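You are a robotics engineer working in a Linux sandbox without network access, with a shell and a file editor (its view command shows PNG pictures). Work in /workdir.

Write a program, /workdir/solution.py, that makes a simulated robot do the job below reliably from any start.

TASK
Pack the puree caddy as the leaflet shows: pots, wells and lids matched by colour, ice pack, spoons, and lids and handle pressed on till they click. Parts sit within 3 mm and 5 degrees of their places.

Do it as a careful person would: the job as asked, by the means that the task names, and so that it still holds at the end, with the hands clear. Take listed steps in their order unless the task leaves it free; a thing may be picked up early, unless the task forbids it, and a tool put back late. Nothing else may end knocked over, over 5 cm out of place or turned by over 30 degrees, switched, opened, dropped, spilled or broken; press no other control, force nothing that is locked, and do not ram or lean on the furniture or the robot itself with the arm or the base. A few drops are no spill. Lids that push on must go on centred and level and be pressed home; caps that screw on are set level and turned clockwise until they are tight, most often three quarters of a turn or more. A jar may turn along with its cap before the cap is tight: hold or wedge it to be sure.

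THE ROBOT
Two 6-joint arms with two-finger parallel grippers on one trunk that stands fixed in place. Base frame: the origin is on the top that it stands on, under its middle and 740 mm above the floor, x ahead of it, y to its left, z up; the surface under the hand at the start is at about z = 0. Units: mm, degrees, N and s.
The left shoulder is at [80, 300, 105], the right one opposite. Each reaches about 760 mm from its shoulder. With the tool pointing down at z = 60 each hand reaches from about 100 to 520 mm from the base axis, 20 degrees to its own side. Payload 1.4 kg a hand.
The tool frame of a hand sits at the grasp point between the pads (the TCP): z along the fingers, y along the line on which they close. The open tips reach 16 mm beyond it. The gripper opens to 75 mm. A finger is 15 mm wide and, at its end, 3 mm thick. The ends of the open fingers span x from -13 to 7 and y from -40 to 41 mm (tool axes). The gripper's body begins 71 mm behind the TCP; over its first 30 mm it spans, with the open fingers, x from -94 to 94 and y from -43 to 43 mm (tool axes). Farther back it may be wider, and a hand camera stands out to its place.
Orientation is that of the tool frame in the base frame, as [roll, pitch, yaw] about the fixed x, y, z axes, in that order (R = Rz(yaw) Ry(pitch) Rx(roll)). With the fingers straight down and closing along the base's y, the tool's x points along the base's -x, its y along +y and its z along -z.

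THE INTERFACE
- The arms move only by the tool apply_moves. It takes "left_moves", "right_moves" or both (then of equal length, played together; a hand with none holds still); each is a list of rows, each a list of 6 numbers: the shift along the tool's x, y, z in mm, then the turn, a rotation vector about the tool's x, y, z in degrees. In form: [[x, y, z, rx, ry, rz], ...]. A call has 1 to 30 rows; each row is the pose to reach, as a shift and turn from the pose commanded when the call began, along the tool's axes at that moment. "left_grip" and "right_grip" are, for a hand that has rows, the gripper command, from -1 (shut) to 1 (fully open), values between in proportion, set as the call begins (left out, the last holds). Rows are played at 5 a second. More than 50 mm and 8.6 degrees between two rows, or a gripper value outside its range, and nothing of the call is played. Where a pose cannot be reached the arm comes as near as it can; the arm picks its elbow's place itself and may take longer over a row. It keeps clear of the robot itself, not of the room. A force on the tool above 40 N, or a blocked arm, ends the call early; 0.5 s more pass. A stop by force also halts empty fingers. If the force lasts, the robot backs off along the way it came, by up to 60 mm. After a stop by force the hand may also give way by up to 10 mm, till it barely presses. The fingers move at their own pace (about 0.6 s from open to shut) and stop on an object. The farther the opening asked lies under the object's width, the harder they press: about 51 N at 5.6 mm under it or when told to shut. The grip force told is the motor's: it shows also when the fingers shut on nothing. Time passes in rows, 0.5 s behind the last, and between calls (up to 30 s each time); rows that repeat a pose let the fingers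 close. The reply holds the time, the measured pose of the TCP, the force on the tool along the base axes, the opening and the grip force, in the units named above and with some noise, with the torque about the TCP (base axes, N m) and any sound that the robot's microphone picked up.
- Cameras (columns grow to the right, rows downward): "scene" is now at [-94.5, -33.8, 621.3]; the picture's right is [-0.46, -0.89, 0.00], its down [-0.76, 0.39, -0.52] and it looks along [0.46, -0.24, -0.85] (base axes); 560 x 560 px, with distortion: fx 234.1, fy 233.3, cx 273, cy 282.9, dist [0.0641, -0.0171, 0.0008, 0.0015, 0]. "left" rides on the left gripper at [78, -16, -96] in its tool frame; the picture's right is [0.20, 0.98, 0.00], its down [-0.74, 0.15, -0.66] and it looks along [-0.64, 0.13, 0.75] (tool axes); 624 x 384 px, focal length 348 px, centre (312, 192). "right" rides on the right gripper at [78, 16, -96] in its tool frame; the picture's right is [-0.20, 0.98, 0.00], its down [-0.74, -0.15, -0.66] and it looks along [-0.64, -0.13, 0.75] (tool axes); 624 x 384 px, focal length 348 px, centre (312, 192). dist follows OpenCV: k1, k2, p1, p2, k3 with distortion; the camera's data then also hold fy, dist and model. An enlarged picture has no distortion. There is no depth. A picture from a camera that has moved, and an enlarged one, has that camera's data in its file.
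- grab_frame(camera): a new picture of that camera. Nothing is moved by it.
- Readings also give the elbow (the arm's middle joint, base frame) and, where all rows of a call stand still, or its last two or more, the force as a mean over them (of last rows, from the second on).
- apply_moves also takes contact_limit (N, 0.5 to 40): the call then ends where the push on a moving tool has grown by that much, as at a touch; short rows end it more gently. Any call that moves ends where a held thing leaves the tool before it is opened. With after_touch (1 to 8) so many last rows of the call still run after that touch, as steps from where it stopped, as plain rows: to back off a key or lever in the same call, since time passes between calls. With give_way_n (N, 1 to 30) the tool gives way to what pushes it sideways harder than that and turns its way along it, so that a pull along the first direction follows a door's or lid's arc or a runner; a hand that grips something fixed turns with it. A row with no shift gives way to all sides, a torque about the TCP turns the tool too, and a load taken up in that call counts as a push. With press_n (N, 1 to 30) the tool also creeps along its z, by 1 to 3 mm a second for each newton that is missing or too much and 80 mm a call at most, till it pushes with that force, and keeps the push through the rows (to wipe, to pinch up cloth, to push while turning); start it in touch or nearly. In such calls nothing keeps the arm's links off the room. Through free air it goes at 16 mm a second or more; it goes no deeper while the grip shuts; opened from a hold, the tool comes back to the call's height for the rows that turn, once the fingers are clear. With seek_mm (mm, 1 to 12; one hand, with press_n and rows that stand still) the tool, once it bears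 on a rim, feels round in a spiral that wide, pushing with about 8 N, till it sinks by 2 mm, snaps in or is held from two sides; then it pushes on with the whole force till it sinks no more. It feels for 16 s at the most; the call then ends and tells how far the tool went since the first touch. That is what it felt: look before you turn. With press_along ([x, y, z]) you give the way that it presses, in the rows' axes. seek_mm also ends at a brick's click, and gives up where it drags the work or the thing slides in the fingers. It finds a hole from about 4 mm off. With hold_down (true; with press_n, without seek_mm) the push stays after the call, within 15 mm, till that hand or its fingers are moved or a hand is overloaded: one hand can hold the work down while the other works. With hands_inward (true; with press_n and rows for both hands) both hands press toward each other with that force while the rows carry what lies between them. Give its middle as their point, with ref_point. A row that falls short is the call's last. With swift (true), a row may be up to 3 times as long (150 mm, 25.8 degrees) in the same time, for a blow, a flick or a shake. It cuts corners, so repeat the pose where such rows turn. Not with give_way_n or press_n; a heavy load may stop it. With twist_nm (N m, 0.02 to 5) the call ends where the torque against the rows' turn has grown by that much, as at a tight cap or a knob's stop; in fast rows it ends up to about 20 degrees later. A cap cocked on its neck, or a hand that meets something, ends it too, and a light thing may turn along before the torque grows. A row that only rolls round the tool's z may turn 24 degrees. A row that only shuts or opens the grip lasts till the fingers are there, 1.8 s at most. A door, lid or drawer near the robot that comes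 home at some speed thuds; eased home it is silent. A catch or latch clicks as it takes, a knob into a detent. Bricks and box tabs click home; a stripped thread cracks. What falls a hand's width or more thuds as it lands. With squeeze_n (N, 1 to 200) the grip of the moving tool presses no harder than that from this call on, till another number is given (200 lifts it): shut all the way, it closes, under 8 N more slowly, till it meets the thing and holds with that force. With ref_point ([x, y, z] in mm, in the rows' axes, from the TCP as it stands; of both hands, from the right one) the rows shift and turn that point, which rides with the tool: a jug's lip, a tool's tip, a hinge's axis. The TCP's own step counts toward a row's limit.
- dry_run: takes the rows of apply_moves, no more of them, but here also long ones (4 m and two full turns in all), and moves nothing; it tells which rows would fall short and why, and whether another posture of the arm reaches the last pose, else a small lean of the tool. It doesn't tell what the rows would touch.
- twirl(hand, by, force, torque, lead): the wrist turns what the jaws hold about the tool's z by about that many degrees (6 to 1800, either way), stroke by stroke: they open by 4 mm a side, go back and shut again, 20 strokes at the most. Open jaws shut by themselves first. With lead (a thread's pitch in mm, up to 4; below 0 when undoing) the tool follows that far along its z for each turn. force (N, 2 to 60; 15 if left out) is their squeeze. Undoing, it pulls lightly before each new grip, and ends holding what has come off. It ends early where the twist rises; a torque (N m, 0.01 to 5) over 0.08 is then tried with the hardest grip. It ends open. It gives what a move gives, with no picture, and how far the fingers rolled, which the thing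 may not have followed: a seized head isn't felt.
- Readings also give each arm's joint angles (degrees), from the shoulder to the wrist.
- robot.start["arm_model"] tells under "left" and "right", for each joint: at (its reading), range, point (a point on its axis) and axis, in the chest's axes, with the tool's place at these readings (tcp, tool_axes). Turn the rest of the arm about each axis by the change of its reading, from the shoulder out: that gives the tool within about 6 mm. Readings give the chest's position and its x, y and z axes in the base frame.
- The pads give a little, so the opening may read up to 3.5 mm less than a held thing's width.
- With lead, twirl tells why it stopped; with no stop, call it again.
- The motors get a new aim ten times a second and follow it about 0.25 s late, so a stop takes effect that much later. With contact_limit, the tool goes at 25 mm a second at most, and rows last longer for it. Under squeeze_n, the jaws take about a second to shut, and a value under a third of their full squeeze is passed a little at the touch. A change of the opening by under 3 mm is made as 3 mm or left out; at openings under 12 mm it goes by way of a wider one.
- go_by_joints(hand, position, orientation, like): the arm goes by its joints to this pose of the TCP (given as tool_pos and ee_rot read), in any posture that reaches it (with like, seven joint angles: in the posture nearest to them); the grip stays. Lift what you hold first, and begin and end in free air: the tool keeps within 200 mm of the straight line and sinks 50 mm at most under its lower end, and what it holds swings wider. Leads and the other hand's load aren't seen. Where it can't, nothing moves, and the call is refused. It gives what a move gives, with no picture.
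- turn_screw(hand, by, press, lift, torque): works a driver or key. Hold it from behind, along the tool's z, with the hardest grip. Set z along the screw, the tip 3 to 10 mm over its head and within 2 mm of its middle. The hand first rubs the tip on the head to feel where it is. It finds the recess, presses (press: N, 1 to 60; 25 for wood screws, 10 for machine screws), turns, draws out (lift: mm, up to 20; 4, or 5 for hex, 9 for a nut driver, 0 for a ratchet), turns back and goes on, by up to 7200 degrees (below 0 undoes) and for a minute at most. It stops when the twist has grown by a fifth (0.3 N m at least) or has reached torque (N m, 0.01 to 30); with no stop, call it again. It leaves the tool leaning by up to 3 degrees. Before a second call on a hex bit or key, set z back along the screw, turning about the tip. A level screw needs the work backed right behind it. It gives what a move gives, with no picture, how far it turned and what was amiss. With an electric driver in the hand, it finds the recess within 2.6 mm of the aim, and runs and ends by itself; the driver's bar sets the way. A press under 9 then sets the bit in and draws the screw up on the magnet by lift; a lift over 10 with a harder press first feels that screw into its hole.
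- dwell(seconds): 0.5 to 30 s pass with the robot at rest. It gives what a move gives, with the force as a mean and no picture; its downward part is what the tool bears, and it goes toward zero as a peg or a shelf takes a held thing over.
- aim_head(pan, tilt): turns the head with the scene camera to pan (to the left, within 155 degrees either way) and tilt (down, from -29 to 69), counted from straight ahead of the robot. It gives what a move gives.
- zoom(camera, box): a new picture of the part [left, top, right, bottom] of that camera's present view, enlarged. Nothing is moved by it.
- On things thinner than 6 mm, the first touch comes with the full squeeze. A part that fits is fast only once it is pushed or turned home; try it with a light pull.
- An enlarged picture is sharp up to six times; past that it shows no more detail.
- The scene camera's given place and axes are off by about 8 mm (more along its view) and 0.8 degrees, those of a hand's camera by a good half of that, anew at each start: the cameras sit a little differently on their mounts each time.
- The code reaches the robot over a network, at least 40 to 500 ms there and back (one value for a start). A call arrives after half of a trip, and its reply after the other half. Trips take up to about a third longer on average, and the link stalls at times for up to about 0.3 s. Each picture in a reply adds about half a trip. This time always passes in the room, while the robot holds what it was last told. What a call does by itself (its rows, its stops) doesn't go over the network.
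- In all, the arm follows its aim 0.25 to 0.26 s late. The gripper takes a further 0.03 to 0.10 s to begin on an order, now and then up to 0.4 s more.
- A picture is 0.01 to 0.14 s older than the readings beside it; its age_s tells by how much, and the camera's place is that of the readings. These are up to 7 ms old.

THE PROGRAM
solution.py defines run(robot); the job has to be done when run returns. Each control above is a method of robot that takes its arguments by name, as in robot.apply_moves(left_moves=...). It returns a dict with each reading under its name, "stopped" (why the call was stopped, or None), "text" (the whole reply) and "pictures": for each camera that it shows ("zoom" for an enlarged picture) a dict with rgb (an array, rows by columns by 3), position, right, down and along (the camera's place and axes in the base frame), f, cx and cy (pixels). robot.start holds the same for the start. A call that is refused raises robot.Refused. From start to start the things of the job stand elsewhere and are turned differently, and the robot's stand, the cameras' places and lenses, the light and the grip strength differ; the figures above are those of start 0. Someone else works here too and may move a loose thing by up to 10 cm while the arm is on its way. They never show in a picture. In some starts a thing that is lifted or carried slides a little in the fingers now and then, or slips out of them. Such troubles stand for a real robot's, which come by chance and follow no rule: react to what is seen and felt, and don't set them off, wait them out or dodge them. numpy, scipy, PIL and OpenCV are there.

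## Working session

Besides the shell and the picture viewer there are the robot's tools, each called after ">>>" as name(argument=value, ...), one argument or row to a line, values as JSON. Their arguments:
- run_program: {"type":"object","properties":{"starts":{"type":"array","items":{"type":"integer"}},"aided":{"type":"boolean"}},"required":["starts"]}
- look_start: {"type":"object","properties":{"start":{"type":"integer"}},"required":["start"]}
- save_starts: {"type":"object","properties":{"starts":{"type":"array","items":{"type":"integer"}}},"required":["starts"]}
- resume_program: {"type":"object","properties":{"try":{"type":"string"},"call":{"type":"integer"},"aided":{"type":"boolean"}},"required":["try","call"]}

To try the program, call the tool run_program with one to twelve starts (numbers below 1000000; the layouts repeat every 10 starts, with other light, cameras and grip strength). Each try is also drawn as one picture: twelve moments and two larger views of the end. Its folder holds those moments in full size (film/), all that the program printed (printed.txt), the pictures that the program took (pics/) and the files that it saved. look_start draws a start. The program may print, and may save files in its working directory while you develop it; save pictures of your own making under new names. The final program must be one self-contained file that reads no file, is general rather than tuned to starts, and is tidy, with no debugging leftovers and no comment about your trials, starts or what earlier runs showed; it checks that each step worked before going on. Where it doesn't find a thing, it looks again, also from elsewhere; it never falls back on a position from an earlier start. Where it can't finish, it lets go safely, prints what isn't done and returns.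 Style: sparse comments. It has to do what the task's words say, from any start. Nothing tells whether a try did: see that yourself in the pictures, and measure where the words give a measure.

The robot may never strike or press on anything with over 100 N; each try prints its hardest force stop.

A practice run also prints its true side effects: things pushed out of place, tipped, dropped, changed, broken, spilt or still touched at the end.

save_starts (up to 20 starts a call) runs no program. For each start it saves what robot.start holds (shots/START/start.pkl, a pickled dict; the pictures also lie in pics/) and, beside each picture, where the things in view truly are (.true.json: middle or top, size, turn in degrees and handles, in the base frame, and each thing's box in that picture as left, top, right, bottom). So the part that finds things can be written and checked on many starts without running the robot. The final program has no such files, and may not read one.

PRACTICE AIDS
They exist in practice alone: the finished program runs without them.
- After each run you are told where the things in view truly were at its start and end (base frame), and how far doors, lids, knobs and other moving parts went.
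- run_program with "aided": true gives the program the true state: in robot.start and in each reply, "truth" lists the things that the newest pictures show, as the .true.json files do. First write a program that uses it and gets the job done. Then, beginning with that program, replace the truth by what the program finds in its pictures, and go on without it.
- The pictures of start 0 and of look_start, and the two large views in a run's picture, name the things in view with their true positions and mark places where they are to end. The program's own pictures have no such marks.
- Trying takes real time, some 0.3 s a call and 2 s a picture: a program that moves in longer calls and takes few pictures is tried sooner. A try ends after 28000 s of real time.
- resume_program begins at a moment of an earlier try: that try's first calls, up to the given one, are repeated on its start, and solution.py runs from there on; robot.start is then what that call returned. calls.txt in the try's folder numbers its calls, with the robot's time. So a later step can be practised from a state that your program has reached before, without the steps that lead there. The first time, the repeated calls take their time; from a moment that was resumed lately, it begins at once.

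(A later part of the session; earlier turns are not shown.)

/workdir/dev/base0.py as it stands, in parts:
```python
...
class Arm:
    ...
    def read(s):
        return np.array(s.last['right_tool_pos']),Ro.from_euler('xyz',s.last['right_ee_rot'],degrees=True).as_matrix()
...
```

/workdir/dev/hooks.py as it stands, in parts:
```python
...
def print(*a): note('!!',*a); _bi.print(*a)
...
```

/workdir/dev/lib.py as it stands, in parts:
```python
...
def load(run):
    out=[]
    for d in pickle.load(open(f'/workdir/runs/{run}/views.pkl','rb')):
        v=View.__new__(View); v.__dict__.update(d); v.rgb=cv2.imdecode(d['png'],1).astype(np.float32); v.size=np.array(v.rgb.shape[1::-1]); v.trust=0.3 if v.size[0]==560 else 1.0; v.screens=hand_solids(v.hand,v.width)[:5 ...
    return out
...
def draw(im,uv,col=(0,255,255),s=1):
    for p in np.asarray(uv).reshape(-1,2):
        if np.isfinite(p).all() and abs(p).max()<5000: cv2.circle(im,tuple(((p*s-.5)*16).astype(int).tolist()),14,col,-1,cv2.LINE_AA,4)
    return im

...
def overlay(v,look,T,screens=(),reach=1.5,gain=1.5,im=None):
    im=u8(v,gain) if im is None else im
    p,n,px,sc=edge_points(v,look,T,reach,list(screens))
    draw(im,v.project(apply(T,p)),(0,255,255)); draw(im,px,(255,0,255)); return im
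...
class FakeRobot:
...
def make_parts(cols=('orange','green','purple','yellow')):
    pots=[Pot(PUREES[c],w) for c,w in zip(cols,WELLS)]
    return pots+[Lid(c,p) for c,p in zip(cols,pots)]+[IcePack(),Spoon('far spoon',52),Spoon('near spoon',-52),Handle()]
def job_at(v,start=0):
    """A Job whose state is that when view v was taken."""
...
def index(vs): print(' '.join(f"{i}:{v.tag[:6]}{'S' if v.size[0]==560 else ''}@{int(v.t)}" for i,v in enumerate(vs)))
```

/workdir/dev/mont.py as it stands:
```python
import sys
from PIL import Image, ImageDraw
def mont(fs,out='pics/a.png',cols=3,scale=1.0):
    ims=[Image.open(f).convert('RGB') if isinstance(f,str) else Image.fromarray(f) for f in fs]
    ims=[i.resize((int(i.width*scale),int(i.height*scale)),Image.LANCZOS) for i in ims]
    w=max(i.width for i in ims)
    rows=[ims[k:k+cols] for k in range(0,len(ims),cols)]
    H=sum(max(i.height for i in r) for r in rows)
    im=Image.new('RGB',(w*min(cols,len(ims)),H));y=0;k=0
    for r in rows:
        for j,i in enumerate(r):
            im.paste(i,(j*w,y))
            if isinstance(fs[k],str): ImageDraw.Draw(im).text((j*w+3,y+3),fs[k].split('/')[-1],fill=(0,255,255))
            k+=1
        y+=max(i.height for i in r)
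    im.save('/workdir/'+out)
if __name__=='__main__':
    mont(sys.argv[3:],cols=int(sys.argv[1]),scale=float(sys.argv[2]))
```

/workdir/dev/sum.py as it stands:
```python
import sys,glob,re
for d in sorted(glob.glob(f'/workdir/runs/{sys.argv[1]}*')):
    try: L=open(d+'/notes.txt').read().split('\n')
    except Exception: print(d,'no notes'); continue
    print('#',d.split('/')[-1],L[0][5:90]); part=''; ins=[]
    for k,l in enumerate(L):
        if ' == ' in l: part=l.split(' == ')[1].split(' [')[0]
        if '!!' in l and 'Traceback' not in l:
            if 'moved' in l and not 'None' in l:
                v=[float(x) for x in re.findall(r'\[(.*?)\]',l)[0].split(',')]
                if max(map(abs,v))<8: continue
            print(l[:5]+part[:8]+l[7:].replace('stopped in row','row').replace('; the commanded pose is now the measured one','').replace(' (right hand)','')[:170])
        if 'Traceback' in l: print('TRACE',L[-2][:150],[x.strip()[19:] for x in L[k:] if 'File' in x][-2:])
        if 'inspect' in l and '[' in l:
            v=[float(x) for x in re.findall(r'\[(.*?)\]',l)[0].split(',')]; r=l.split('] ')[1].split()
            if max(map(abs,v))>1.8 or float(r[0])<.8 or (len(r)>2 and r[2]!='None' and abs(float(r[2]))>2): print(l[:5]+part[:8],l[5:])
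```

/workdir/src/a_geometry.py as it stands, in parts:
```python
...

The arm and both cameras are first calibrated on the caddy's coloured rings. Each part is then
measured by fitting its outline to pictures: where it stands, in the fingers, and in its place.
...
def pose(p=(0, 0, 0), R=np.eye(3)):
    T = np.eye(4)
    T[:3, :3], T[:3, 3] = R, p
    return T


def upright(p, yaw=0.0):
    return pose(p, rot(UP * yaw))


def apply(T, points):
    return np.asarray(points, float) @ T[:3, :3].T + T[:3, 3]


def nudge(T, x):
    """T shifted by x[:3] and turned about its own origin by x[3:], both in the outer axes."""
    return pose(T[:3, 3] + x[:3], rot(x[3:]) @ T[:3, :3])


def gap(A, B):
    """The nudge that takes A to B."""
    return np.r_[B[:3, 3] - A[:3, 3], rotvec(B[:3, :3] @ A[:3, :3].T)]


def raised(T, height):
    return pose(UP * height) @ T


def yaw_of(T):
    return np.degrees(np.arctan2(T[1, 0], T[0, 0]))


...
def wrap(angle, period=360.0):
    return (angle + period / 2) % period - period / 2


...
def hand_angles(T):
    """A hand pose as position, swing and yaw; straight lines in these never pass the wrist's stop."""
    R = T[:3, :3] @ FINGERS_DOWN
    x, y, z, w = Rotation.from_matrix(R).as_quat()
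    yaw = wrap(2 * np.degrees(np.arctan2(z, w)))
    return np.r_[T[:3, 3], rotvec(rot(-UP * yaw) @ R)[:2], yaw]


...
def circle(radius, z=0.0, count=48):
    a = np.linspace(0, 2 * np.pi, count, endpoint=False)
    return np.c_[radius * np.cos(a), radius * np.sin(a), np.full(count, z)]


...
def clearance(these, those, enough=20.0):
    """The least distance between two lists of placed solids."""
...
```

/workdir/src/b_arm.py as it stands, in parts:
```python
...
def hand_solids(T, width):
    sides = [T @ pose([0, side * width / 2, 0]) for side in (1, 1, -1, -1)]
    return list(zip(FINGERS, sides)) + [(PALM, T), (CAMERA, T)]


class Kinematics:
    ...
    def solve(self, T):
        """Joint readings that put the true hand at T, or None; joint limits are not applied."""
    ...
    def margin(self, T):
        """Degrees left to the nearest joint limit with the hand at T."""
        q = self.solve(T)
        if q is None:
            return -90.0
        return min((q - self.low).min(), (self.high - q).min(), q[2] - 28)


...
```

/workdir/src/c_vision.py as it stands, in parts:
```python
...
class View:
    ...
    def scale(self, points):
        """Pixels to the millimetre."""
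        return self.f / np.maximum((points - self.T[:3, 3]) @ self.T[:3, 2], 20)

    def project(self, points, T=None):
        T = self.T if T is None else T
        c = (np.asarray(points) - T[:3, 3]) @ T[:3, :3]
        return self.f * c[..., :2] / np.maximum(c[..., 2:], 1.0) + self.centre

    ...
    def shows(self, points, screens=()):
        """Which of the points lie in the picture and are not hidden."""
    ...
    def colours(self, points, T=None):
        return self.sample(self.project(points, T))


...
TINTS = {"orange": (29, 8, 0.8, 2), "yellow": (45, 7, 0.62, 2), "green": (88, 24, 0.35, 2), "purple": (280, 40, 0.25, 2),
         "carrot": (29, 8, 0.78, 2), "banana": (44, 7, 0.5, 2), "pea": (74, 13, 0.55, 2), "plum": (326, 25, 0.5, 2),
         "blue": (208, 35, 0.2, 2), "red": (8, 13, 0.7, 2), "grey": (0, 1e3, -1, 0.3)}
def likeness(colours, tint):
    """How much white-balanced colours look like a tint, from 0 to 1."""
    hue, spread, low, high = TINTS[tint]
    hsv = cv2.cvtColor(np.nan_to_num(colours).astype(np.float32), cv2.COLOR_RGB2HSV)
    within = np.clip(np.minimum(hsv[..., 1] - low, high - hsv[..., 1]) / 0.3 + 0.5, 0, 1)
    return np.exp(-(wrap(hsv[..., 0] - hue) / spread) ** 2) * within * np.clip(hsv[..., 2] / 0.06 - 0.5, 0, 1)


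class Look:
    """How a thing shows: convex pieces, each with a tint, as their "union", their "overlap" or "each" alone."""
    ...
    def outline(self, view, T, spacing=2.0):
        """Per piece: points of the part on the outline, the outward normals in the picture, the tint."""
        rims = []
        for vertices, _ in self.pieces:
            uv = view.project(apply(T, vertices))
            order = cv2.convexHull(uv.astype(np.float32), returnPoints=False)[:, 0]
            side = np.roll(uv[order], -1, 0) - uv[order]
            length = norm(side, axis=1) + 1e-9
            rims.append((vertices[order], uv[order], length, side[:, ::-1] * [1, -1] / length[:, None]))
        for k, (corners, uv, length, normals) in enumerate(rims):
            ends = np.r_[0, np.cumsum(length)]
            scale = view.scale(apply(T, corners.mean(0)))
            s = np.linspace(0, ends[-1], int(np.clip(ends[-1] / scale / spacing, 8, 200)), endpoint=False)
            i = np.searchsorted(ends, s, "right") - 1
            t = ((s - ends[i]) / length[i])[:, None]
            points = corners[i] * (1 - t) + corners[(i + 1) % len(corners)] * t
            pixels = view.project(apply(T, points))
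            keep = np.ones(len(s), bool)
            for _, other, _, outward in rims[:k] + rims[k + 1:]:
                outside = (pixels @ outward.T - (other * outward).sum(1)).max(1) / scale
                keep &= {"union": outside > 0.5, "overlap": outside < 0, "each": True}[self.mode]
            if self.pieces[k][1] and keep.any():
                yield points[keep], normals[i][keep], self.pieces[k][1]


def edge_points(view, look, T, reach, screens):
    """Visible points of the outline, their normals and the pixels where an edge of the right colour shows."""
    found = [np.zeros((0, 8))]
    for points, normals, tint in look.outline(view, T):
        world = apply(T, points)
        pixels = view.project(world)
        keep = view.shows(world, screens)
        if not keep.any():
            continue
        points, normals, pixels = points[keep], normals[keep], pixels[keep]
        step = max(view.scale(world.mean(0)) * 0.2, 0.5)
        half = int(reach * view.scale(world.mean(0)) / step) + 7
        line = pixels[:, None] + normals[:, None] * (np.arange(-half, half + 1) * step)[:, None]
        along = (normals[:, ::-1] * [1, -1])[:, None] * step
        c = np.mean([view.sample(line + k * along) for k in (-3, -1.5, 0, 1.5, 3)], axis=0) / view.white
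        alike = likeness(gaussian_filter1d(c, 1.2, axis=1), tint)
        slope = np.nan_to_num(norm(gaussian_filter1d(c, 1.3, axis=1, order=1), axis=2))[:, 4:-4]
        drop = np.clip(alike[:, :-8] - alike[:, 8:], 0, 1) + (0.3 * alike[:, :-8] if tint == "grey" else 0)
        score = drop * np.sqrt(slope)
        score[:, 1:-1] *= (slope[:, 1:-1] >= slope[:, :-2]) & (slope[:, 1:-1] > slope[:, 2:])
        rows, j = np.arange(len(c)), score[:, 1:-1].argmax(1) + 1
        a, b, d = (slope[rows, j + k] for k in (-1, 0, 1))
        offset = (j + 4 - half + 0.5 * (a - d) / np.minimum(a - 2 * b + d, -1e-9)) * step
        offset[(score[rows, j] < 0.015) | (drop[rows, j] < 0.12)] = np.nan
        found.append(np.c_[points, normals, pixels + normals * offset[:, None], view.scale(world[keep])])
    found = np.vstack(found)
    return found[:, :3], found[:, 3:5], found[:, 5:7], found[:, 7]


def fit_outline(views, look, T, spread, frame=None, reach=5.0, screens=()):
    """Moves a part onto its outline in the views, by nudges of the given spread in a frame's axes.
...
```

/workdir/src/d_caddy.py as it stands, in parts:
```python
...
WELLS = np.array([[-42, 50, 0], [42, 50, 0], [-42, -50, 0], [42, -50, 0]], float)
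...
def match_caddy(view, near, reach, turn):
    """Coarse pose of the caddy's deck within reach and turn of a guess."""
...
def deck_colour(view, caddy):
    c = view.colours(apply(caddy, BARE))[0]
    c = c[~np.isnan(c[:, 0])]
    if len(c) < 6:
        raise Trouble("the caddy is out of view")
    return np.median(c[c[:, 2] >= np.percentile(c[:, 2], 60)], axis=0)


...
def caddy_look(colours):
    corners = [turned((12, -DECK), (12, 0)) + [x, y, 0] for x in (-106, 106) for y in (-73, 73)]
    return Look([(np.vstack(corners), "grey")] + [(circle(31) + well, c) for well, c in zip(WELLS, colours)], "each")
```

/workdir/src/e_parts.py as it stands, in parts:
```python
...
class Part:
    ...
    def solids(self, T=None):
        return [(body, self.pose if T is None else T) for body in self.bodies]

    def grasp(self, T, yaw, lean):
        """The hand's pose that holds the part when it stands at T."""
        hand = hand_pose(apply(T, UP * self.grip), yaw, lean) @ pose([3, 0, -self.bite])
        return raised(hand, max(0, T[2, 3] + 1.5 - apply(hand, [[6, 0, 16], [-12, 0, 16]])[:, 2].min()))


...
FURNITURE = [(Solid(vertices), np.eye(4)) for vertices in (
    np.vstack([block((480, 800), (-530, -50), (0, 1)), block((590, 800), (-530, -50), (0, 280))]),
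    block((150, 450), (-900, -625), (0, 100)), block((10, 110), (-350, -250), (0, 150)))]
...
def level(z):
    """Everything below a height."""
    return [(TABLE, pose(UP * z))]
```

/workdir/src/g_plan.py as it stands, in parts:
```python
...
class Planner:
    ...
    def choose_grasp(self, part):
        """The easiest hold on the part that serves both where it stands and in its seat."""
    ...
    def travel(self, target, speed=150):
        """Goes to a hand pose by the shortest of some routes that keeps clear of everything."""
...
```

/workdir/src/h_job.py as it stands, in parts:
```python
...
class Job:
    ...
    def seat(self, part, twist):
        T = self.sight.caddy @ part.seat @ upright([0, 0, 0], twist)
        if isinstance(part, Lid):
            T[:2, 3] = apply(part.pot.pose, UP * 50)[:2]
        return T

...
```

```bash
cd /workdir; python3 dev/sum.py 013; grep -h -A6 '== .*spoon\|== handle' runs/013_start1/notes.txt runs/013_start5/notes.txt| cut -c1-140 | head -50
```

```text
# 013_start1 cal [286.2,-239.9,30.] -95.13 15 [4.7,4.6,2.3,1.2,0.8,1.4]
 209 banana p STOP row 5: the held thing left the tool [216.6,-29.5,128.6] [0.3,0.5,0.] 23.50
 210 banana p the banana pot slipped out of the fingers
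 439 ice packmeasure_held [0.6,0.2,-3.8,1.3,-0.9,-0.9]
 446 ice packmeasure_held [0.3,-0.5,3.9,-2.,0.9,1.]
 511 far spoo there is no room to take the near spoon
 516 far spoo there is no room to take the near spoon
 521 far spoo there is no room to take the near spoon
 526 far spoo there is no room to take the near spoon
TRACE  [' line 1267, in _pk2', ' line 1209, in pack']
# 013_start2 cal [278.7,-233.5,30.] -93.60 1 [0.,0.,0.,0.,0.,0.]
  86 carrot pmeasure_held [-5.4,1.8,-0.4,-0.5,-2.,0.1]
  93 carrot pcaddy_views [56.,3.9,2.8,0.3,-0.6,1.2,-0.3,-0.2,-0.1]
  93 carrot pmeasure_held [2.1,-1.3,-3.1,0.3,1.7,-0.]
 189 plum pot moved banana pot None
 247 banana p moved banana pot None
 256 banana p moved banana pot None
 265 banana p moved banana pot None
 377 green li moved green lid None
 396 green limeasure_held [-3.8,2.,2.1,0.2,0.8,0.]
 402 green limeasure_held [-1.7,-2.6,-1.5,1.,-0.7,0.1]
 433 purple l moved far spoon [-11.4,0.3,0.4,0.]
 447 purple lmeasure_held [-0.1,3.2,-0.5,-0.1,0.6,-0.]
 454 purple lmeasure_held [0.2,-3.,-1.2,0.1,1.5,0.]
 497 yellow lmeasure_held [-1.8,2.5,0.5,-0.3,0.4,-0.]
 503 yellow lmeasure_held [-1.5,-1.4,0.7,0.4,-2.1,-0.]
 551 ice packmeasure_held [-4.2,-0.6,-1.9,0.9,0.2,-0.5]
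 560 ice packmeasure_held [2.4,1.2,1.5,-0.2,-0.8,-0.2]
 593 far spoo moved far spoon None
 624 far spoomeasure_held [-3.1,2.,6.1,0.9,0.,-0.4]
 630 far spoomeasure_held [2.6,1.,-1.7,0.6,-0.2,-0.2]
 643 far spoo lower False [0.4,-0.3,17.6,-0.3,-1.,0.1] [0.2,0.1,18.4]
 665 far spoo lower False [0.6,0.4,17.2,0.,-0.6,-0.1] [0.2,-0.2,17.2]
 672 far spoomeasure_held [0.1,-0.2,2.7,1.2,1.3,-0.4]
 687 far spoo lower False [0.4,-1.2,14.3,-0.3,-0.9,0.] [-0.5,0.7,18.3]
 714 far spoo lower False [0.7,-0.9,-6.3,-0.2,-0.1,-0.3] [-1.1,-0.5,0.]
 722 far spoo the far spoon would not go home
 738 far spoo lower False [-0.3,-0.9,15.7,0.2,-0.6,-0.2] [0.8,0.7,16.5]
 760 far spoo lower False [-0.4,-0.9,16.1,-0.1,-0.8,-0.1] [-3.1,0.2,14.9]
 778 far spoo lower False [-0.8,-0.3,16.4,-0.,-0.2,0.] [-0.1,0.6,14.8]
 797 far spoo lower False [-0.5,-0.4,16.1,0.1,-0.5,-0.] [0.7,1.5,15.9]
 802 far spoo the far spoon would not go home
 823 far spoo lower False [-1.,0.2,15.5,-0.1,-0.3,0.] [0.4,0.,14.4]
 852 far spoo lower False [1.1,0.2,-5.8,-0.1,-0.3,0.1] [2.4,0.4,1.5]
 873 far spoo lower False [-0.5,0.9,16.,-0.2,-0.5,0.6] [0.6,-0.1,16.4]
 900 far spoo lower False [-0.6,-0.8,17.,-0.1,-0.5,0.2] [1.5,0.,11.9]
 904 far spoo the far spoon would not go home
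 923 far spoo lower False [-1.2,-1.4,16.1,-0.2,-0.3,0.] [-2.4,2.4,15.4]
 942 far spoo lower False [-0.2,0.3,15.8,-0.1,-0.3,-0.] [-1.1,-0.7,16.4]
 966 far spoo lower False [-0.6,-0.9,16.3,0.1,-0.5,-0.] [-0.2,0.7,16.6]
 986 far spoo lower False [-0.2,-0.4,19.1,-0.1,-0.6,0.] [0.3,0.6,16.1]
 990 far spoo the far spoon would not go home
TRACE  [' line 1267, in _pk2', ' line 1209, in pack']
# 013_start3 cal [266.3,-228.2,30.] -88.70 15 [2.5,3.2,1.3,0.9,0.5,1.2]
 104 carrot pmeasure_held [1.5,-2.,-2.9,-0.1,1.,-0.]
 158 pea pot moved ice pack [1.2,-0.7,0.5,18.1]
 163 pea pot moved ice pack None
 278 banana p moved banana pot [20.6,-48.8,-3.8,2.]
 587 ice packmeasure_held [-0.6,-0.,-1.1,2.4,1.1,-0.7]
 596 ice packmeasure_held [-0.1,-0.1,0.6,-2.8,-1.,0.4]
# 013_start5 cal [275.6,-237.,30.] -92.57 15 [2.8,3.,1.9,1.2,0.7,1.2]
 257 banana pmeasure_held [0.7,0.3,7.9,0.1,-0.8,-0.]
 317 orange lmeasure_held [-1.3,-1.1,1.2,-0.,4.9,-0.]
 350 green li moved near spoon [8.2,-0.8,-0.2,0.]
 513 ice packmeasure_held [-1.8,0.3,-3.3,-0.,-0.2,-0.4]
 522 ice packmeasure_held [0.7,0.,3.6,-0.8,0.,0.]
 598 far spoo lower False [-0.4,-0.6,22.3,-0.1,-0.2,0.1] [0.5,1.1,18.5]
TRACE  [' line 1216, in work', ' line 1027, in travel']
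 467 == far spoon [402.5,-444.3,10.7] -95.13 yaw -95 lean 20 twist 0
 488   measure_held [0.5,1.,-1.2,0.4,0.3,-0.2]
 492   caddy_views [-0.,-0.,-0.,0.,0.,0.,0.,0.,0.]
 492   measure_held [-0.3,-0.,1.2,-0.,-0.2,-0.]
 505   lower True [0.,-0.3,-0.3,-0.2,-0.1,-0.1] [2.6,0.9,10.3]
 509   caddy_views [-0.,-0.,0.,-0.1,-0.1,-0.,-0.1,0.1,-0.1]
 509   inspect [-0.6,-0.6,0.5,-0.7,0.1,0.1] 0.95 156.00
--
 549 == far spoon [390.4,-523.8,10.9] -92.57 yaw -92 lean 20 twist 0
 573   measure_held [-0.2,0.5,0.6,0.8,0.7,-0.3]
 579   caddy_views [-0.,-0.,-0.,0.,0.,0.,0.,0.,0.]
 579   measure_held [1.9,0.5,-0.8,-0.1,-0.8,-0.]
 598 !! lower False [-0.4,-0.6,22.3,-0.1,-0.2,0.1] [0.5,1.1,18.5]
 605   caddy_views [0.,-0.,-0.,0.,0.,0.,0.,0.,0.]
 605   measure_held [-0.6,-0.3,2.1,1.3,0.1,-0.5]
--
 635 == near spoon [391.1,-446.4,10.7] -92.57 yaw -92 lean 15 twist 0
 653   measure_held [1.7,0.2,-0.4,0.4,0.3,-0.1]
 660   caddy_views [0.,-0.,0.,-0.2,0.1,0.,0.1,0.2,-0.1]
 660   measure_held [1.,-0.2,-0.8,-0.1,-0.6,-0.]
 682   lower True [0.1,0.3,-0.6,0.,-0.2,0.1] [-3.7,-1.2,9.4]
 687   caddy_views [0.,0.,0.,-0.2,0.,0.1,-0.,0.2,-0.1]
 687   inspect [0.4,-0.5,-0.6,-0.2,-0.5,-0.1] 0.85 128.00
 691 == handle [432.9,-484.3,11.] -88.84 yaw -88 lean 15 twist 0
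 714   measure_held [-0.4,0.7,-0.2,0.5,-0.,-0.5]
 721   caddy_views [0.,0.,0.,-0.2,0.3,0.4,0.1,0.2,-0.1]
 721   measure_held [1.3,-0.2,-0.5,-0.6,0.2,-0.2]
 739   lower True [0.1,0.1,-1.1,-0.,-0.2,0.] [2.6,0.5,10.4]
 742    heard: snap F [1.7,0.4,14.9]
 748   caddy_views [-0.,0.,-0.,0.,0.1,0.4,0.,-0.2,-0.1]
```

```bash
cd /workdir/dev && cat > t.py <<'E'
from lib import *
vs=load('013_start5')
idx=[i for i,v in enumerate(vs) if v.tag=='caddy_views' and 'spoon' in v.part and v.carried]
print(idx)
ims=[]
for i in idx[:2]+idx[-2:]:
    v=vs[i]; j=job_at(v,5); p=j.sight.carried
    T,sh,l=fit_outline([v],p.look,v.hand@v.held,[3,1.2,3,1,4,1],v.hand,4,j.sight.solids(p))
    im=overlay(v,p.look,T,j.sight.solids(p),2)
    draw(im,v.project(apply(v.caddy@p.seat,circle(6.5,24,16))),(0,255,0))
    ims.append(im)
mont([ims[0],ims[2],ims[1],ims[3]],'pics/a.png',2,1)
E
python3 t.py
```

```text
[117, 118, 119, 120, 128, 129]
```

View /workdir/pics/a.png

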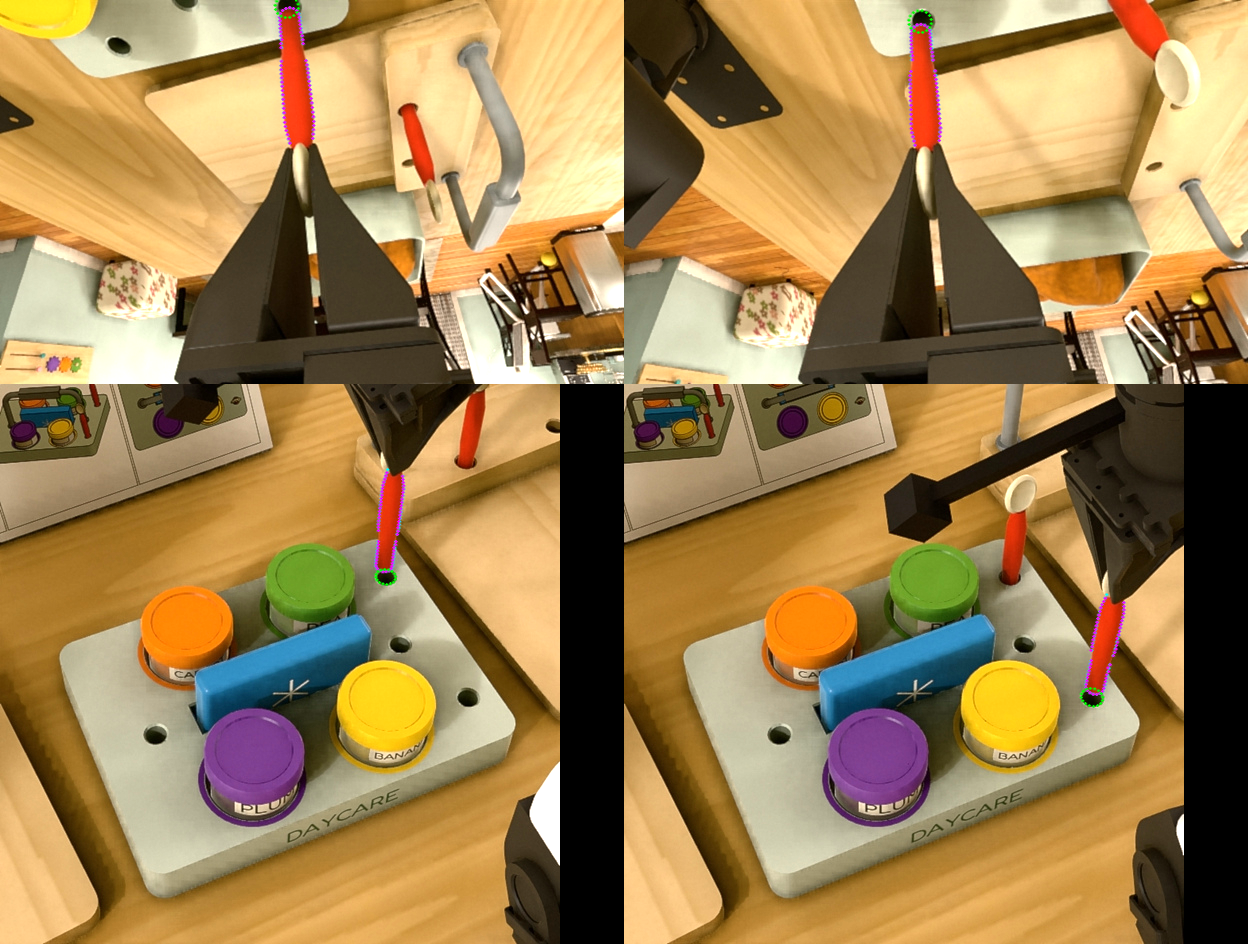

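```bash
cd /workdir/dev && cat > t.py <<'E'
from lib import *
vs=load('013_start5')
ims=[]
look=caddy_look(('orange','green','purple','yellow'))
C=vs[30].caddy
for i,v in enumerate(vs[:20]):
    if v.size[0]==560 or v.tag!='calibrate': continue
    v.white=deck_colour(v,C)
    T=match_caddy(v,C,30,6)
    for r in (6,3): T,sh,l=fit_outline([v],look,T,[10,10,10,4,4,4],reach=r)
    for h in ([100,52],[100,-52],[82,0],[-82,0]):
        c=apply(T,[h+[0]])
        if v.shows(c)[0] and v.scale(c)[0]>1.75 and len(ims)<12:
            x,y=np.meshgrid(np.arange(-12,12,0.125),np.arange(12,-12,-0.125))
            im=np.clip(np.nan_to_num(v.colours(apply(T,np.dstack([x+h[0],y+h[1],0*x])))/v.white)*200,0,255).astype(np.uint8).copy()
            for r in (6,8): 
                for a in np.arange(0,6.28,.4): im[int(96+8*r*np.sin(a)),int(96+8*r*np.cos(a))]=(255,0,255)
            cv2.putText(im,str(h),(2,12),0,0.4,(255,0,0)); ims.append(im)
v=vs[117]; j=job_at(v,5); scr=j.sight.solids()[1:]
print(fit_outline([v],look,v.caddy,[0.7]*3+[0.35]*3,v.T,4,scr)[1:])
mont(ims,'pics/b.png',6,1)
mont(['/workdir/pics/b.png',overlay(v,look,v.caddy,scr,4,1)],'pics/a.png',1,1)
E
python3 t.py
```

```text
(np.float64(0.0), np.float64(0.0))
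```

View /workdir/pics/a.png

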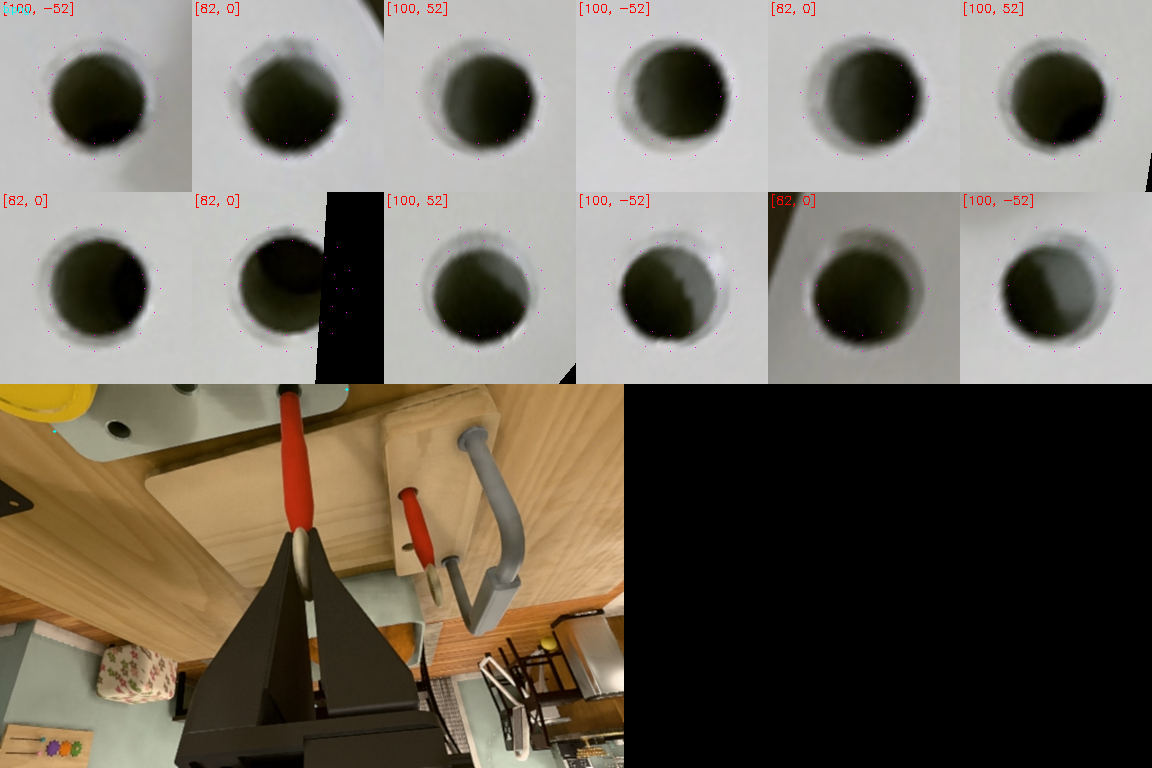

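```bash
cd /workdir && python3 - <<'E'
s=open('src/c_vision.py').read()
old=s[s.index("        rims = []\n"):s.index("def edge_points")]
s=s.replace(old,'''        eye, rims = apply(inv(T), view.T[:3, 3]), []
        for vertices, _ in self.pieces:
            uv = view.project(apply(T, vertices))
            corners = vertices[cv2.convexHull(uv.astype(np.float32), returnPoints=False)[:, 0]] - eye
            rims.append((corners, np.cross(np.roll(corners, -1, 0), corners)))
        for k, (corners, planes) in enumerate(rims):
            following = np.roll(corners, -1, 0)
            length = 2 * norm(planes, axis=1) / norm(corners + following, axis=1) + 1e-9
            ends = np.r_[0, np.cumsum(length)]
            s = np.linspace(0, ends[-1], max(int(ends[-1] / spacing), 8), endpoint=False)
            i = np.searchsorted(ends, s, "right") - 1
            points = corners[i] + (following[i] - corners[i]) * ((s - ends[i]) / length[i])[:, None]
            keep = np.ones(len(s), bool)
            for _, other in rims[:k] + rims[k + 1:] if self.mode != "each" else ():
                outside = (points @ other.T / (norm(other, axis=1) + 1e-9)).max(1)
                keep &= outside > 0.5 if self.mode == "union" else outside < 0
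            if self.pieces[k][1] and keep.any():
                normals = planes[i][keep] @ T[:3, :3].T @ view.T[:3, :2]
                yield points[keep] + eye, normals / norm(normals, axis=1, keepdims=True), self.pieces[k][1]


''')
s=s.replace('''    hue, spread, low, high = TINTS[tint]
    hsv = cv2.cvtColor(np.nan_to_num(colours).astype(np.float32), cv2.COLOR_RGB2HSV)
''','''    hsv = cv2.cvtColor(np.nan_to_num(colours).astype(np.float32), cv2.COLOR_RGB2HSV)
    if tint == "dark":
        return np.clip(1.1 - hsv[..., 2], 0, 1)
    hue, spread, low, high = TINTS[tint]
''')
open('src/c_vision.py','w').write(s)
s=open('src/d_caddy.py').read()
s=s.replace('''    return Look([(np.vstack(corners), "grey")] + [(circle(31) + well, c) for well, c in zip(WELLS, colours)], "each")''','''    rings = [(circle(31) + well, colour) for well, colour in zip(WELLS, colours)]
    holes = [(circle(6, -1.5, 24) + [x, y, 0], "dark") for x, y in ((100, 52), (100, -52), (82, 0), (-82, 0))]
    return Look([(np.vstack(corners), "grey")] + rings + holes, "each")''')
open('src/d_caddy.py','w').write(s)
E
cd dev && cat > t.py <<'E'
from lib import *
look=caddy_look(('orange','green','purple','yellow'))
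for run in ('013_start5','013_start3','013_start1'):
  vs=load(run)
  idx=[i for i,v in enumerate(vs) if v.tag=='caddy_views' and 'spoon' in v.part and v.carried]
  for i in idx[::2]:
    v,sc=vs[i],vs[i+1]; j=job_at(sc,5); scr=j.sight.solids()[1:]; p=j.sight.carried
    C,sh,l=fit_outline([sc],look,v.caddy,[2,2,0,0,0,1],screens=scr); print(i,'scene',gap(v.caddy,C)[[0,1,5]],'%.2f %d'%(sh,l),end=' ')
    A,_,_=fit_outline([v,sc],p.look,v.hand@v.held,[3,1.2,3,1,4,1],v.hand,4,j.sight.solids(p))
    T,sh,l=fit_outline([v],look,C,[0.7]*3+[0.35]*3,v.T,4,scr); print('hand %.2f %d'%(sh,l),end=' ')
    v.T=C@inv(T)@v.T
    B,sh,l=fit_outline([v,sc],p.look,v.hand@v.held,[3,1.2,3,1,4,1],v.hand,4,j.sight.solids(p)); print('tip change',gap(A,B)[:3],'%.2f %d'%(sh,l), 'vs next', gap(B,v.hand@vs[i+2].held)[:3])
    if run=='013_start5' and i==117: mont([overlay(v,look,C,scr,2,1),overlay(sc,look,C,scr,2,1)],'pics/a.png',2,1)
E
python3 t.py
```

```text
117 scene [ 0.   -0.03 -0.02] 0.97 1038 hand 0.97 216 tip change [-0.77  0.65 -0.1 ] 0.99 248 vs next [ 0.74 -0.65  0.05]
119 scene [ 0.03 -0.02 -0.01] 0.95 1022 hand 0.97 204 tip change [-0.44 -0.12  0.52] 0.98 246 vs next [ 0.4  -0.36 -1.61]
128 scene [ 0.03 -0.02  0.  ] 0.96 970 hand 0.98 172 tip change [-1.08  0.87  0.94] 0.98 218 vs next [ 0.33 -0.17 -0.26]
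123 scene [ 0.01 -0.03 -0.01] 0.95 1040 hand 0.95 216 tip change [-0.28  0.03  0.57] 0.99 220 vs next [ 0.09 -0.04 -0.31]
132 scene [ 0.03 -0.02  0.  ] 0.96 974 hand 0.93 150 tip change [-0.12  0.6  -0.39] 0.99 204 vs next [ 0.06 -0.58  0.4 ]
120 scene [ 0.01 -0.02 -0.01] 0.97 1028 hand 0.98 200 tip change [-0.59  0.39  0.58] 1.00 226 vs next [ 0.6  -0.37 -0.71]
```

View /workdir/pics/a.png

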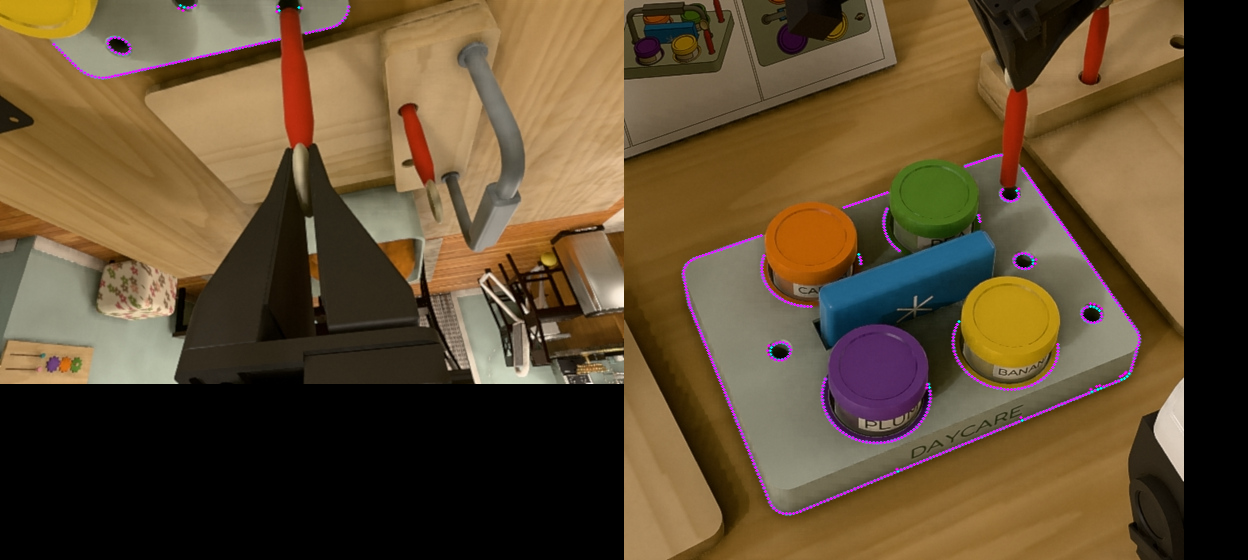

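```bash
cd /workdir/dev && cat >> lib.py <<'E'
def ideal_job(s,dx=0,dy=0,dyaw=0):
    """A Job with everything at its true place in layout s."""
    j=Job(FakeRobot(s)); S=j.sight; th=[]
    for f in glob.glob(f'/workdir/shots/{s}/pics/*.true.json'): th+=json.load(open(f))['things']
    def get(n): 
        out=[]
        for t in th:
            if t['name']==n and t['centre'] not in [o['centre'] for o in out]: out.append(t)
        return [upright(t['centre'][:2]+[t['foot_top_z'][0]],t['yaw']) for t in sorted(out,key=lambda t:t['centre'][1])]
    S.caddy=nudge(raised(get('puree caddy')[0],30),np.r_[dx,dy,0,0,0,dyaw]); S.parts=make_parts(); j.P={p.name:p for p in S.parts}
    for p in S.parts:
        n=p.name.replace(' pot',' puree pot').replace(' lid',' pot lid').replace('handle','caddy handle')
        p.pose=get('feeding spoon')[p.name=='near spoon'] if 'spoon' in n else get(n)[0]
    S.rack=j.P['handle'].pose
    return j
E
cat > t.py <<'E'
from lib import *
def tryit(j,p):
    try: r=j.plan.choose_grasp(p); return '%d/%d/%d'%(wrap(r[0][0]),r[0][1],r[1])
    except Trouble: return 'NO'
for s,dx in [(s,0) for s in range(10)]+[(0,-100),(0,-60),(0,60),(0,100),(6,100)]:
    j=ideal_job(s,dx); S=j.sight
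    for p in S.parts[:8]: p.pose=S.caddy@p.seat
    ice=tryit(j,S.parts[8]); S.parts[8].pose=S.caddy@S.parts[8].seat
    a,b=j.P['far spoon'],j.P['near spoon']; outer,inner=a.pose,b.pose; res=[]
    for first,second in ((a,b),(b,a)):
        for P,Q in ((outer,inner),(inner,outer)):
            first.pose,second.pose=P,Q; r=tryit(j,first); first.pose=S.caddy@first.seat; res.append(r+','+tryit(j,second))
    for p in (a,b): p.pose=S.caddy@p.seat
    print(s,dx,S.caddy[:2,3],'ice',ice,'|',*res,'| h',tryit(j,j.P['handle']))
E
python3 t.py
```

```text
0 0 [ 284. -241.] ice 93/25/0 | -90/20/0,-90/15/0 -90/20/0,-90/20/0 -90/20/0,-90/20/0 -90/15/0,-90/20/0 | h -90/20/0
1 0 [ 279. -237.] ice 93/25/0 | -90/20/0,-90/15/0 -90/20/0,-90/15/0 -90/15/0,-90/20/0 -90/15/0,-90/20/0 | h -90/15/0
2 0 [ 288. -231.] ice 90/25/0 | -95/20/0,-95/15/0 -95/20/0,-95/20/0 -95/20/0,-95/20/0 -95/15/0,-95/20/0 | h -95/30/180
3 0 [ 266. -226.] ice 95/25/0 | -87/15/0,-87/15/0 -87/15/0,-87/15/0 -87/15/0,-87/15/0 -87/15/0,-87/15/0 | h -87/15/0
4 0 [ 262. -242.] ice 96/25/0 | -89/20/0,-89/15/0 -89/20/0,-89/20/0 -89/20/0,-89/20/0 -89/15/0,-89/20/0 | h -89/15/0
5 0 [ 284. -240.] ice 93/25/0 | -89/20/0,-89/15/0 -89/20/0,-89/20/0 -89/20/0,-89/20/0 -89/15/0,-89/20/0 | h -89/25/180
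6 0 [ 293. -243.] ice 86/25/0 | -89/20/0,-89/20/0 -89/20/0,-89/20/0 -89/20/0,-89/20/0 -89/20/0,-89/20/0 | h -89/20/0
7 0 [ 290. -225.] ice 89/25/0 | -89/15/0,-89/10/0 -89/15/0,-89/10/0 -89/10/0,-89/15/0 -89/10/0,-89/15/0 | h -89/10/0
8 0 [ 288. -237.] ice 84/25/0 | -90/20/0,-90/15/0 -90/20/0,-90/20/0 -90/20/0,-90/20/0 -90/15/0,-90/20/0 | h -90/15/0
9 0 [ 281. -231.] ice 90/25/0 | -87/20/0,-87/15/0 -87/15/0,-87/15/0 -87/15/0,-87/15/0 -87/15/0,-87/20/0 | h -87/15/0
0 -100 [ 184. -241.] ice 93/25/0 | -90/20/0,NO -90/20/0,NO NO,-90/20/0 NO,-90/20/0 | h -90/25/180
0 -60 [ 224. -241.] ice 93/25/0 | -90/20/0,NO -90/20/0,NO NO,-90/20/0 NO,-90/20/0 | h -90/25/180
0 60 [ 344. -241.] ice 93/25/0 | -90/20/0,-90/20/0 -90/20/0,-90/20/0 -90/20/0,-90/20/0 -90/20/0,-90/20/0 | h -90/20/0
0 100 [ 384. -241.] ice 93/25/0 | -90/20/0,-90/20/0 -90/20/0,-90/20/0 -90/20/0,-90/20/0 -90/20/0,-90/20/0 | h -90/20/0
6 100 [ 393. -243.] ice 86/25/0 | NO,-89/20/0 NO,-89/20/0 -89/20/0,NO -89/20/0,NO | h -89/20/0
```

```bash
cd /workdir/dev && cat > t.py <<'E'
from lib import *
j=ideal_job(1); k=j.arm.kin; print(k.low,k.high)
for dx in (0,-30,-60,-100):
    j=ideal_job(1,dx); S=j.sight
    for p in S.parts[:10]: p.pose=S.caddy@p.seat
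    p=j.P['near spoon']; seat=S.caddy@p.seat; print(dx,seat[:3,3])
    for turn in (0,180):
      for lean in (0,10,20,30):
        H=p.grasp(seat,yaw_of(seat)+turn,lean); q=k.solve(H); q2=k.solve(raised(H,36))
        print('  ',turn,lean,None if q is None else q.round(),'%.0f %.0f'%(k.margin(H),k.margin(raised(H,36))),'room %.0f %.0f'%(clearance(hand_solids(H,21),S.solids(p)),clearance(hand_solids(H,21),FURNITURE)))
p=j.P['far spoon']; j=ideal_job(1); S=j.sight
for nm in ('far spoon','near spoon'):
  p=j.P[nm]; print(p.pose[:3,3])
  for turn in (0,180):
      for lean in (0,10,20,30):
        H=p.grasp(p.pose,yaw_of(p.pose)+turn,lean); q=k.solve(H)
        print('  ',turn,lean,None if q is None else q.round(),'%.0f %.0f'%(k.margin(H),k.margin(raised(H,42))),'room %.0f %.0f'%(clearance(hand_solids(H,21),S.solids(p)),clearance(hand_solids(H,21),FURNITURE)))
E
python3 t.py; grep -n 'survey\|spoon' ../runs/013_start1/notes.txt | cut -c1-330 | tail -9 | head -6
```

```text
[-148.  -88.    2.  -88.    2. -118.] [173. 118. 175.  88. 178. 118.]
0 [ 218.48 -332.09    6.  ]
   0 0 [-24. -21. 124.  78.  90.  71.] 10 2 room 20 20
   0 10 [-15. -24. 125.  78. 100.  80.] 10 2 room 20 20
   0 20 [ -4. -24. 125.  80. 110.  91.] 8 0 room 20 20
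   0 30 [  6. -21. 125.  83. 120. 103.] 5 -3 room 20 20
   180 0 [  3. -23. 126.  79.  90. -82.] 9 2 room 20 20
   180 10 [ -7. -24. 125.  80.  80. -92.] 8 0 room 20 20
   180 20 [ -17.  -21.  124.   83.   71. -103.] 5 -3 room 20 20
   180 30 [ -27.  -17.  122.   88.   63. -115.] 0 -8 room 20 20
-30 [ 188.48 -332.09    6.  ]
   0 0 [-29. -28. 128.  81.  91.  66.] 7 -0 room 20 20
   0 10 [-18. -31. 128.  81. 100.  77.] 7 -0 room 20 20
   0 20 [ -5. -31. 128.  83. 110.  90.] 5 -3 room 20 20
   0 30 [  7. -28. 129.  87. 119. 104.] 1 -7 room 20 20
   180 0 [  4. -30. 129.  82.  90. -81.] 6 -2 room 20 20
   180 10 [ -9. -30. 128.  84.  81. -94.] 4 -3 room 20 20
   180 20 [ -21.  -28.  127.   87.   71. -107.] 1 -7 room 20 20
   180 30 [ -32.  -23.  126.   92.   64. -120.] -4 -12 room 20 20
-60 [ 158.48 -332.09    6.  ]
   0 0 [-36. -34. 130.  84.  91.  59.] 4 -3 room 20 15
   0 10 [-23. -37. 131.  84. 100.  72.] 4 -3 room 20 16
   0 20 [ -7. -38. 131.  87. 110.  88.] 1 -6 room 20 14
   0 30 [  9. -35. 132.  92. 119. 106.] -4 -11 room 20 10
   180 0 [  5. -38. 132.  86.  90. -80.] 2 -6 room 20 16
   180 10 [-11. -37. 131.  88.  81. -96.] -0 -7 room 20 15
   180 20 [ -27.  -34.  130.   92.   72. -113.] -4 -12 room 20 14
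   180 30 [ -39.  -27.  129.   97.   66. -128.] -10 -17 room 20 13
-100 [ 118.48 -332.09    6.  ]
   0 0 [-51. -41. 133.  89.  91.  44.] -1 -7 room 20 0
   0 10 [-34. -46. 133.  89.  99.  60.] -1 -7 room 20 0
   0 20 [-11. -48. 134.  93. 110.  84.] -5 -11 room 20 0
   0 30 [ 15. -43. 134. 101. 118. 112.] -13 -20 room 20 0
   180 0 [  8. -47. 134.  94.  90. -77.] -6 -12 room 20 0
   180 10 [ -18.  -46.  133.   96.   81. -103.] -8 -14 room 20 0
   180 20 [ -40.  -40.  132.  101.   75. -126.] -13 -19 room 20 0
   180 30 [ -54.  -33.  132.  105.   72. -143.] -25 -24 room 20 0
[ 395. -520.   11.]
   0 0 [-37.  37.  57.  86.  91.  53.] 2 -11 room 11 20
   0 10 [-34.  30.  67.  78.  99.  55.] 10 -1 room 10 20
   0 20 [-30.  24.  76.  69. 108.  58.] 19 8 room 10 20
   0 30 [-27.  19.  84.  62. 117.  60.] 26 16 room 8 20
   180 0 [ -28.   25.   76.   80.   91. -118.] 0 -2 room 11 20
   180 10 [ -32.   30.   66.   89.   82. -122.] -4 -12 room 11 20
   180 20 [ -35.   37.   55.   99.   75. -127.] -11 -25 room 11 20
   180 30 [ -38.   47.   41.  112.   68. -132.] -24 -90 room 11 20
[ 395. -440.   11.]
   0 0 [-28.  25.  75.  80.  91.  62.] 8 -2 room 11 20
   0 10 [-24.  21.  80.  75. 100.  66.] 13 3 room 11 20
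   0 20 [-19.  17.  85.  71. 109.  69.] 17 7 room 11 20
   0 30 [-15.  15.  90.  67. 119.  73.] 21 11 room 11 20
   180 0 [ -16.   18.   86.   77.   91. -106.] 11 1 room 11 20
   180 10 [ -21.   21.   80.   83.   81. -111.] 5 -5 room 10 20
   180 20 [ -25.   25.   74.   90.   73. -116.] -2 -12 room 10 20
   180 30 [ -29.   31.   68.   97.   65. -122.] -9 -20 room 8 20
3:  51 survey cart[340,57,14,-112] peat[259,-43,14,-92] plut[344,-39,12,-72] bant[255,53,14,-52] orad[245,-530,9,-95] gred[331,-434,9,-95] purd[246,-434,9,-95] yeld[330,-530,9,-95] icek[442,13,4,-87] farn[402,-444,11,-95] nean[405,-524,11,-95] hane[441,-482,13,-91]
29: 218 survey cart[339,-203,6,-95] peat[331,-286,6,-95] plut[239,-194,6,-95] bant[248,39,14,-52] orad[245,-530,9,-95] gred[331,-434,9,-95] purd[246,-434,9,-95] yeld[330,-530,9,-95] icek[442,12,3,-88] farn[402,-444,11,-95] nean[405,-524,11,-95] hane[441,-482,13,-91]
46: 299 !! moved far spoon [5.2,0.5,-0.2,0.]
77: 467 == far spoon [402.5,-444.3,10.7] -95.13 yaw -95 lean 20 twist 0
84: 511 !! there is no room to take the near spoon
85: 516 !! there is no room to take the near spoon
```

```bash
cd /workdir/dev && cat > t.py <<'E'
from lib import *
vs=load('013_start5'); v=vs[-1]; j=job_at(v,5); S=j.sight; k=j.arm.kin
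print(hand_angles(j.arm.pose), j.arm.width, k.margin(j.arm.pose), hand_angles(j.home))
around=S.solids()+FURNITURE+level(0)
print(clearance(hand_solids(j.arm.pose,30),around),clearance(hand_solids(j.home,30),around),k.margin(j.home))
j.arm.move=lambda *a,**k: print([hand_angles(T).round() for T in a])
try: j.plan.travel(j.home)
except Trouble as e: print(e)
print(clearance(hand_solids(j.home,30),FURNITURE[1:2]),clearance(hand_solids(j.home,30),FURNITURE[2:]))
E
python3 t.py; tail -12 ../runs/013_start5/notes.txt
```

```text
[ 274.7  -214.55  151.07   26.43   -2.23  -96.26] 30.4 2.492116039804614 [ 156.21 -536.27  125.64    0.88   -0.42   -0.39]
5.638186274989295 20.0 10.843574387401148
[array([ 275., -215.,  170.,   26.,   -2.,  -96.]), array([ 156., -536.,  170.,   -4.,   -2.,   -0.]), array([ 156., -536.,  126.,    1.,   -0.,   -0.])]
20.0 20.0
 748   inspect [-0.4,1.5,-1.3,1.,0.1,-0.2] 0.92 406.00
 748 !! Traceback (most recent call last):
  File "solution.py", line 1273, in run
    try: Job(robot).work()
         ~~~~~~~~~~~~~~~^^
  File "solution.py", line 1216, in work
    self.plan.travel(self.home)
    ~~~~~~~~~~~~~~~~^^^^^^^^^^^
  File "solution.py", line 1027, in travel
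    raise Trouble("there is no free way for the hand")
<run_path>.Trouble: there is no free way for the hand
```

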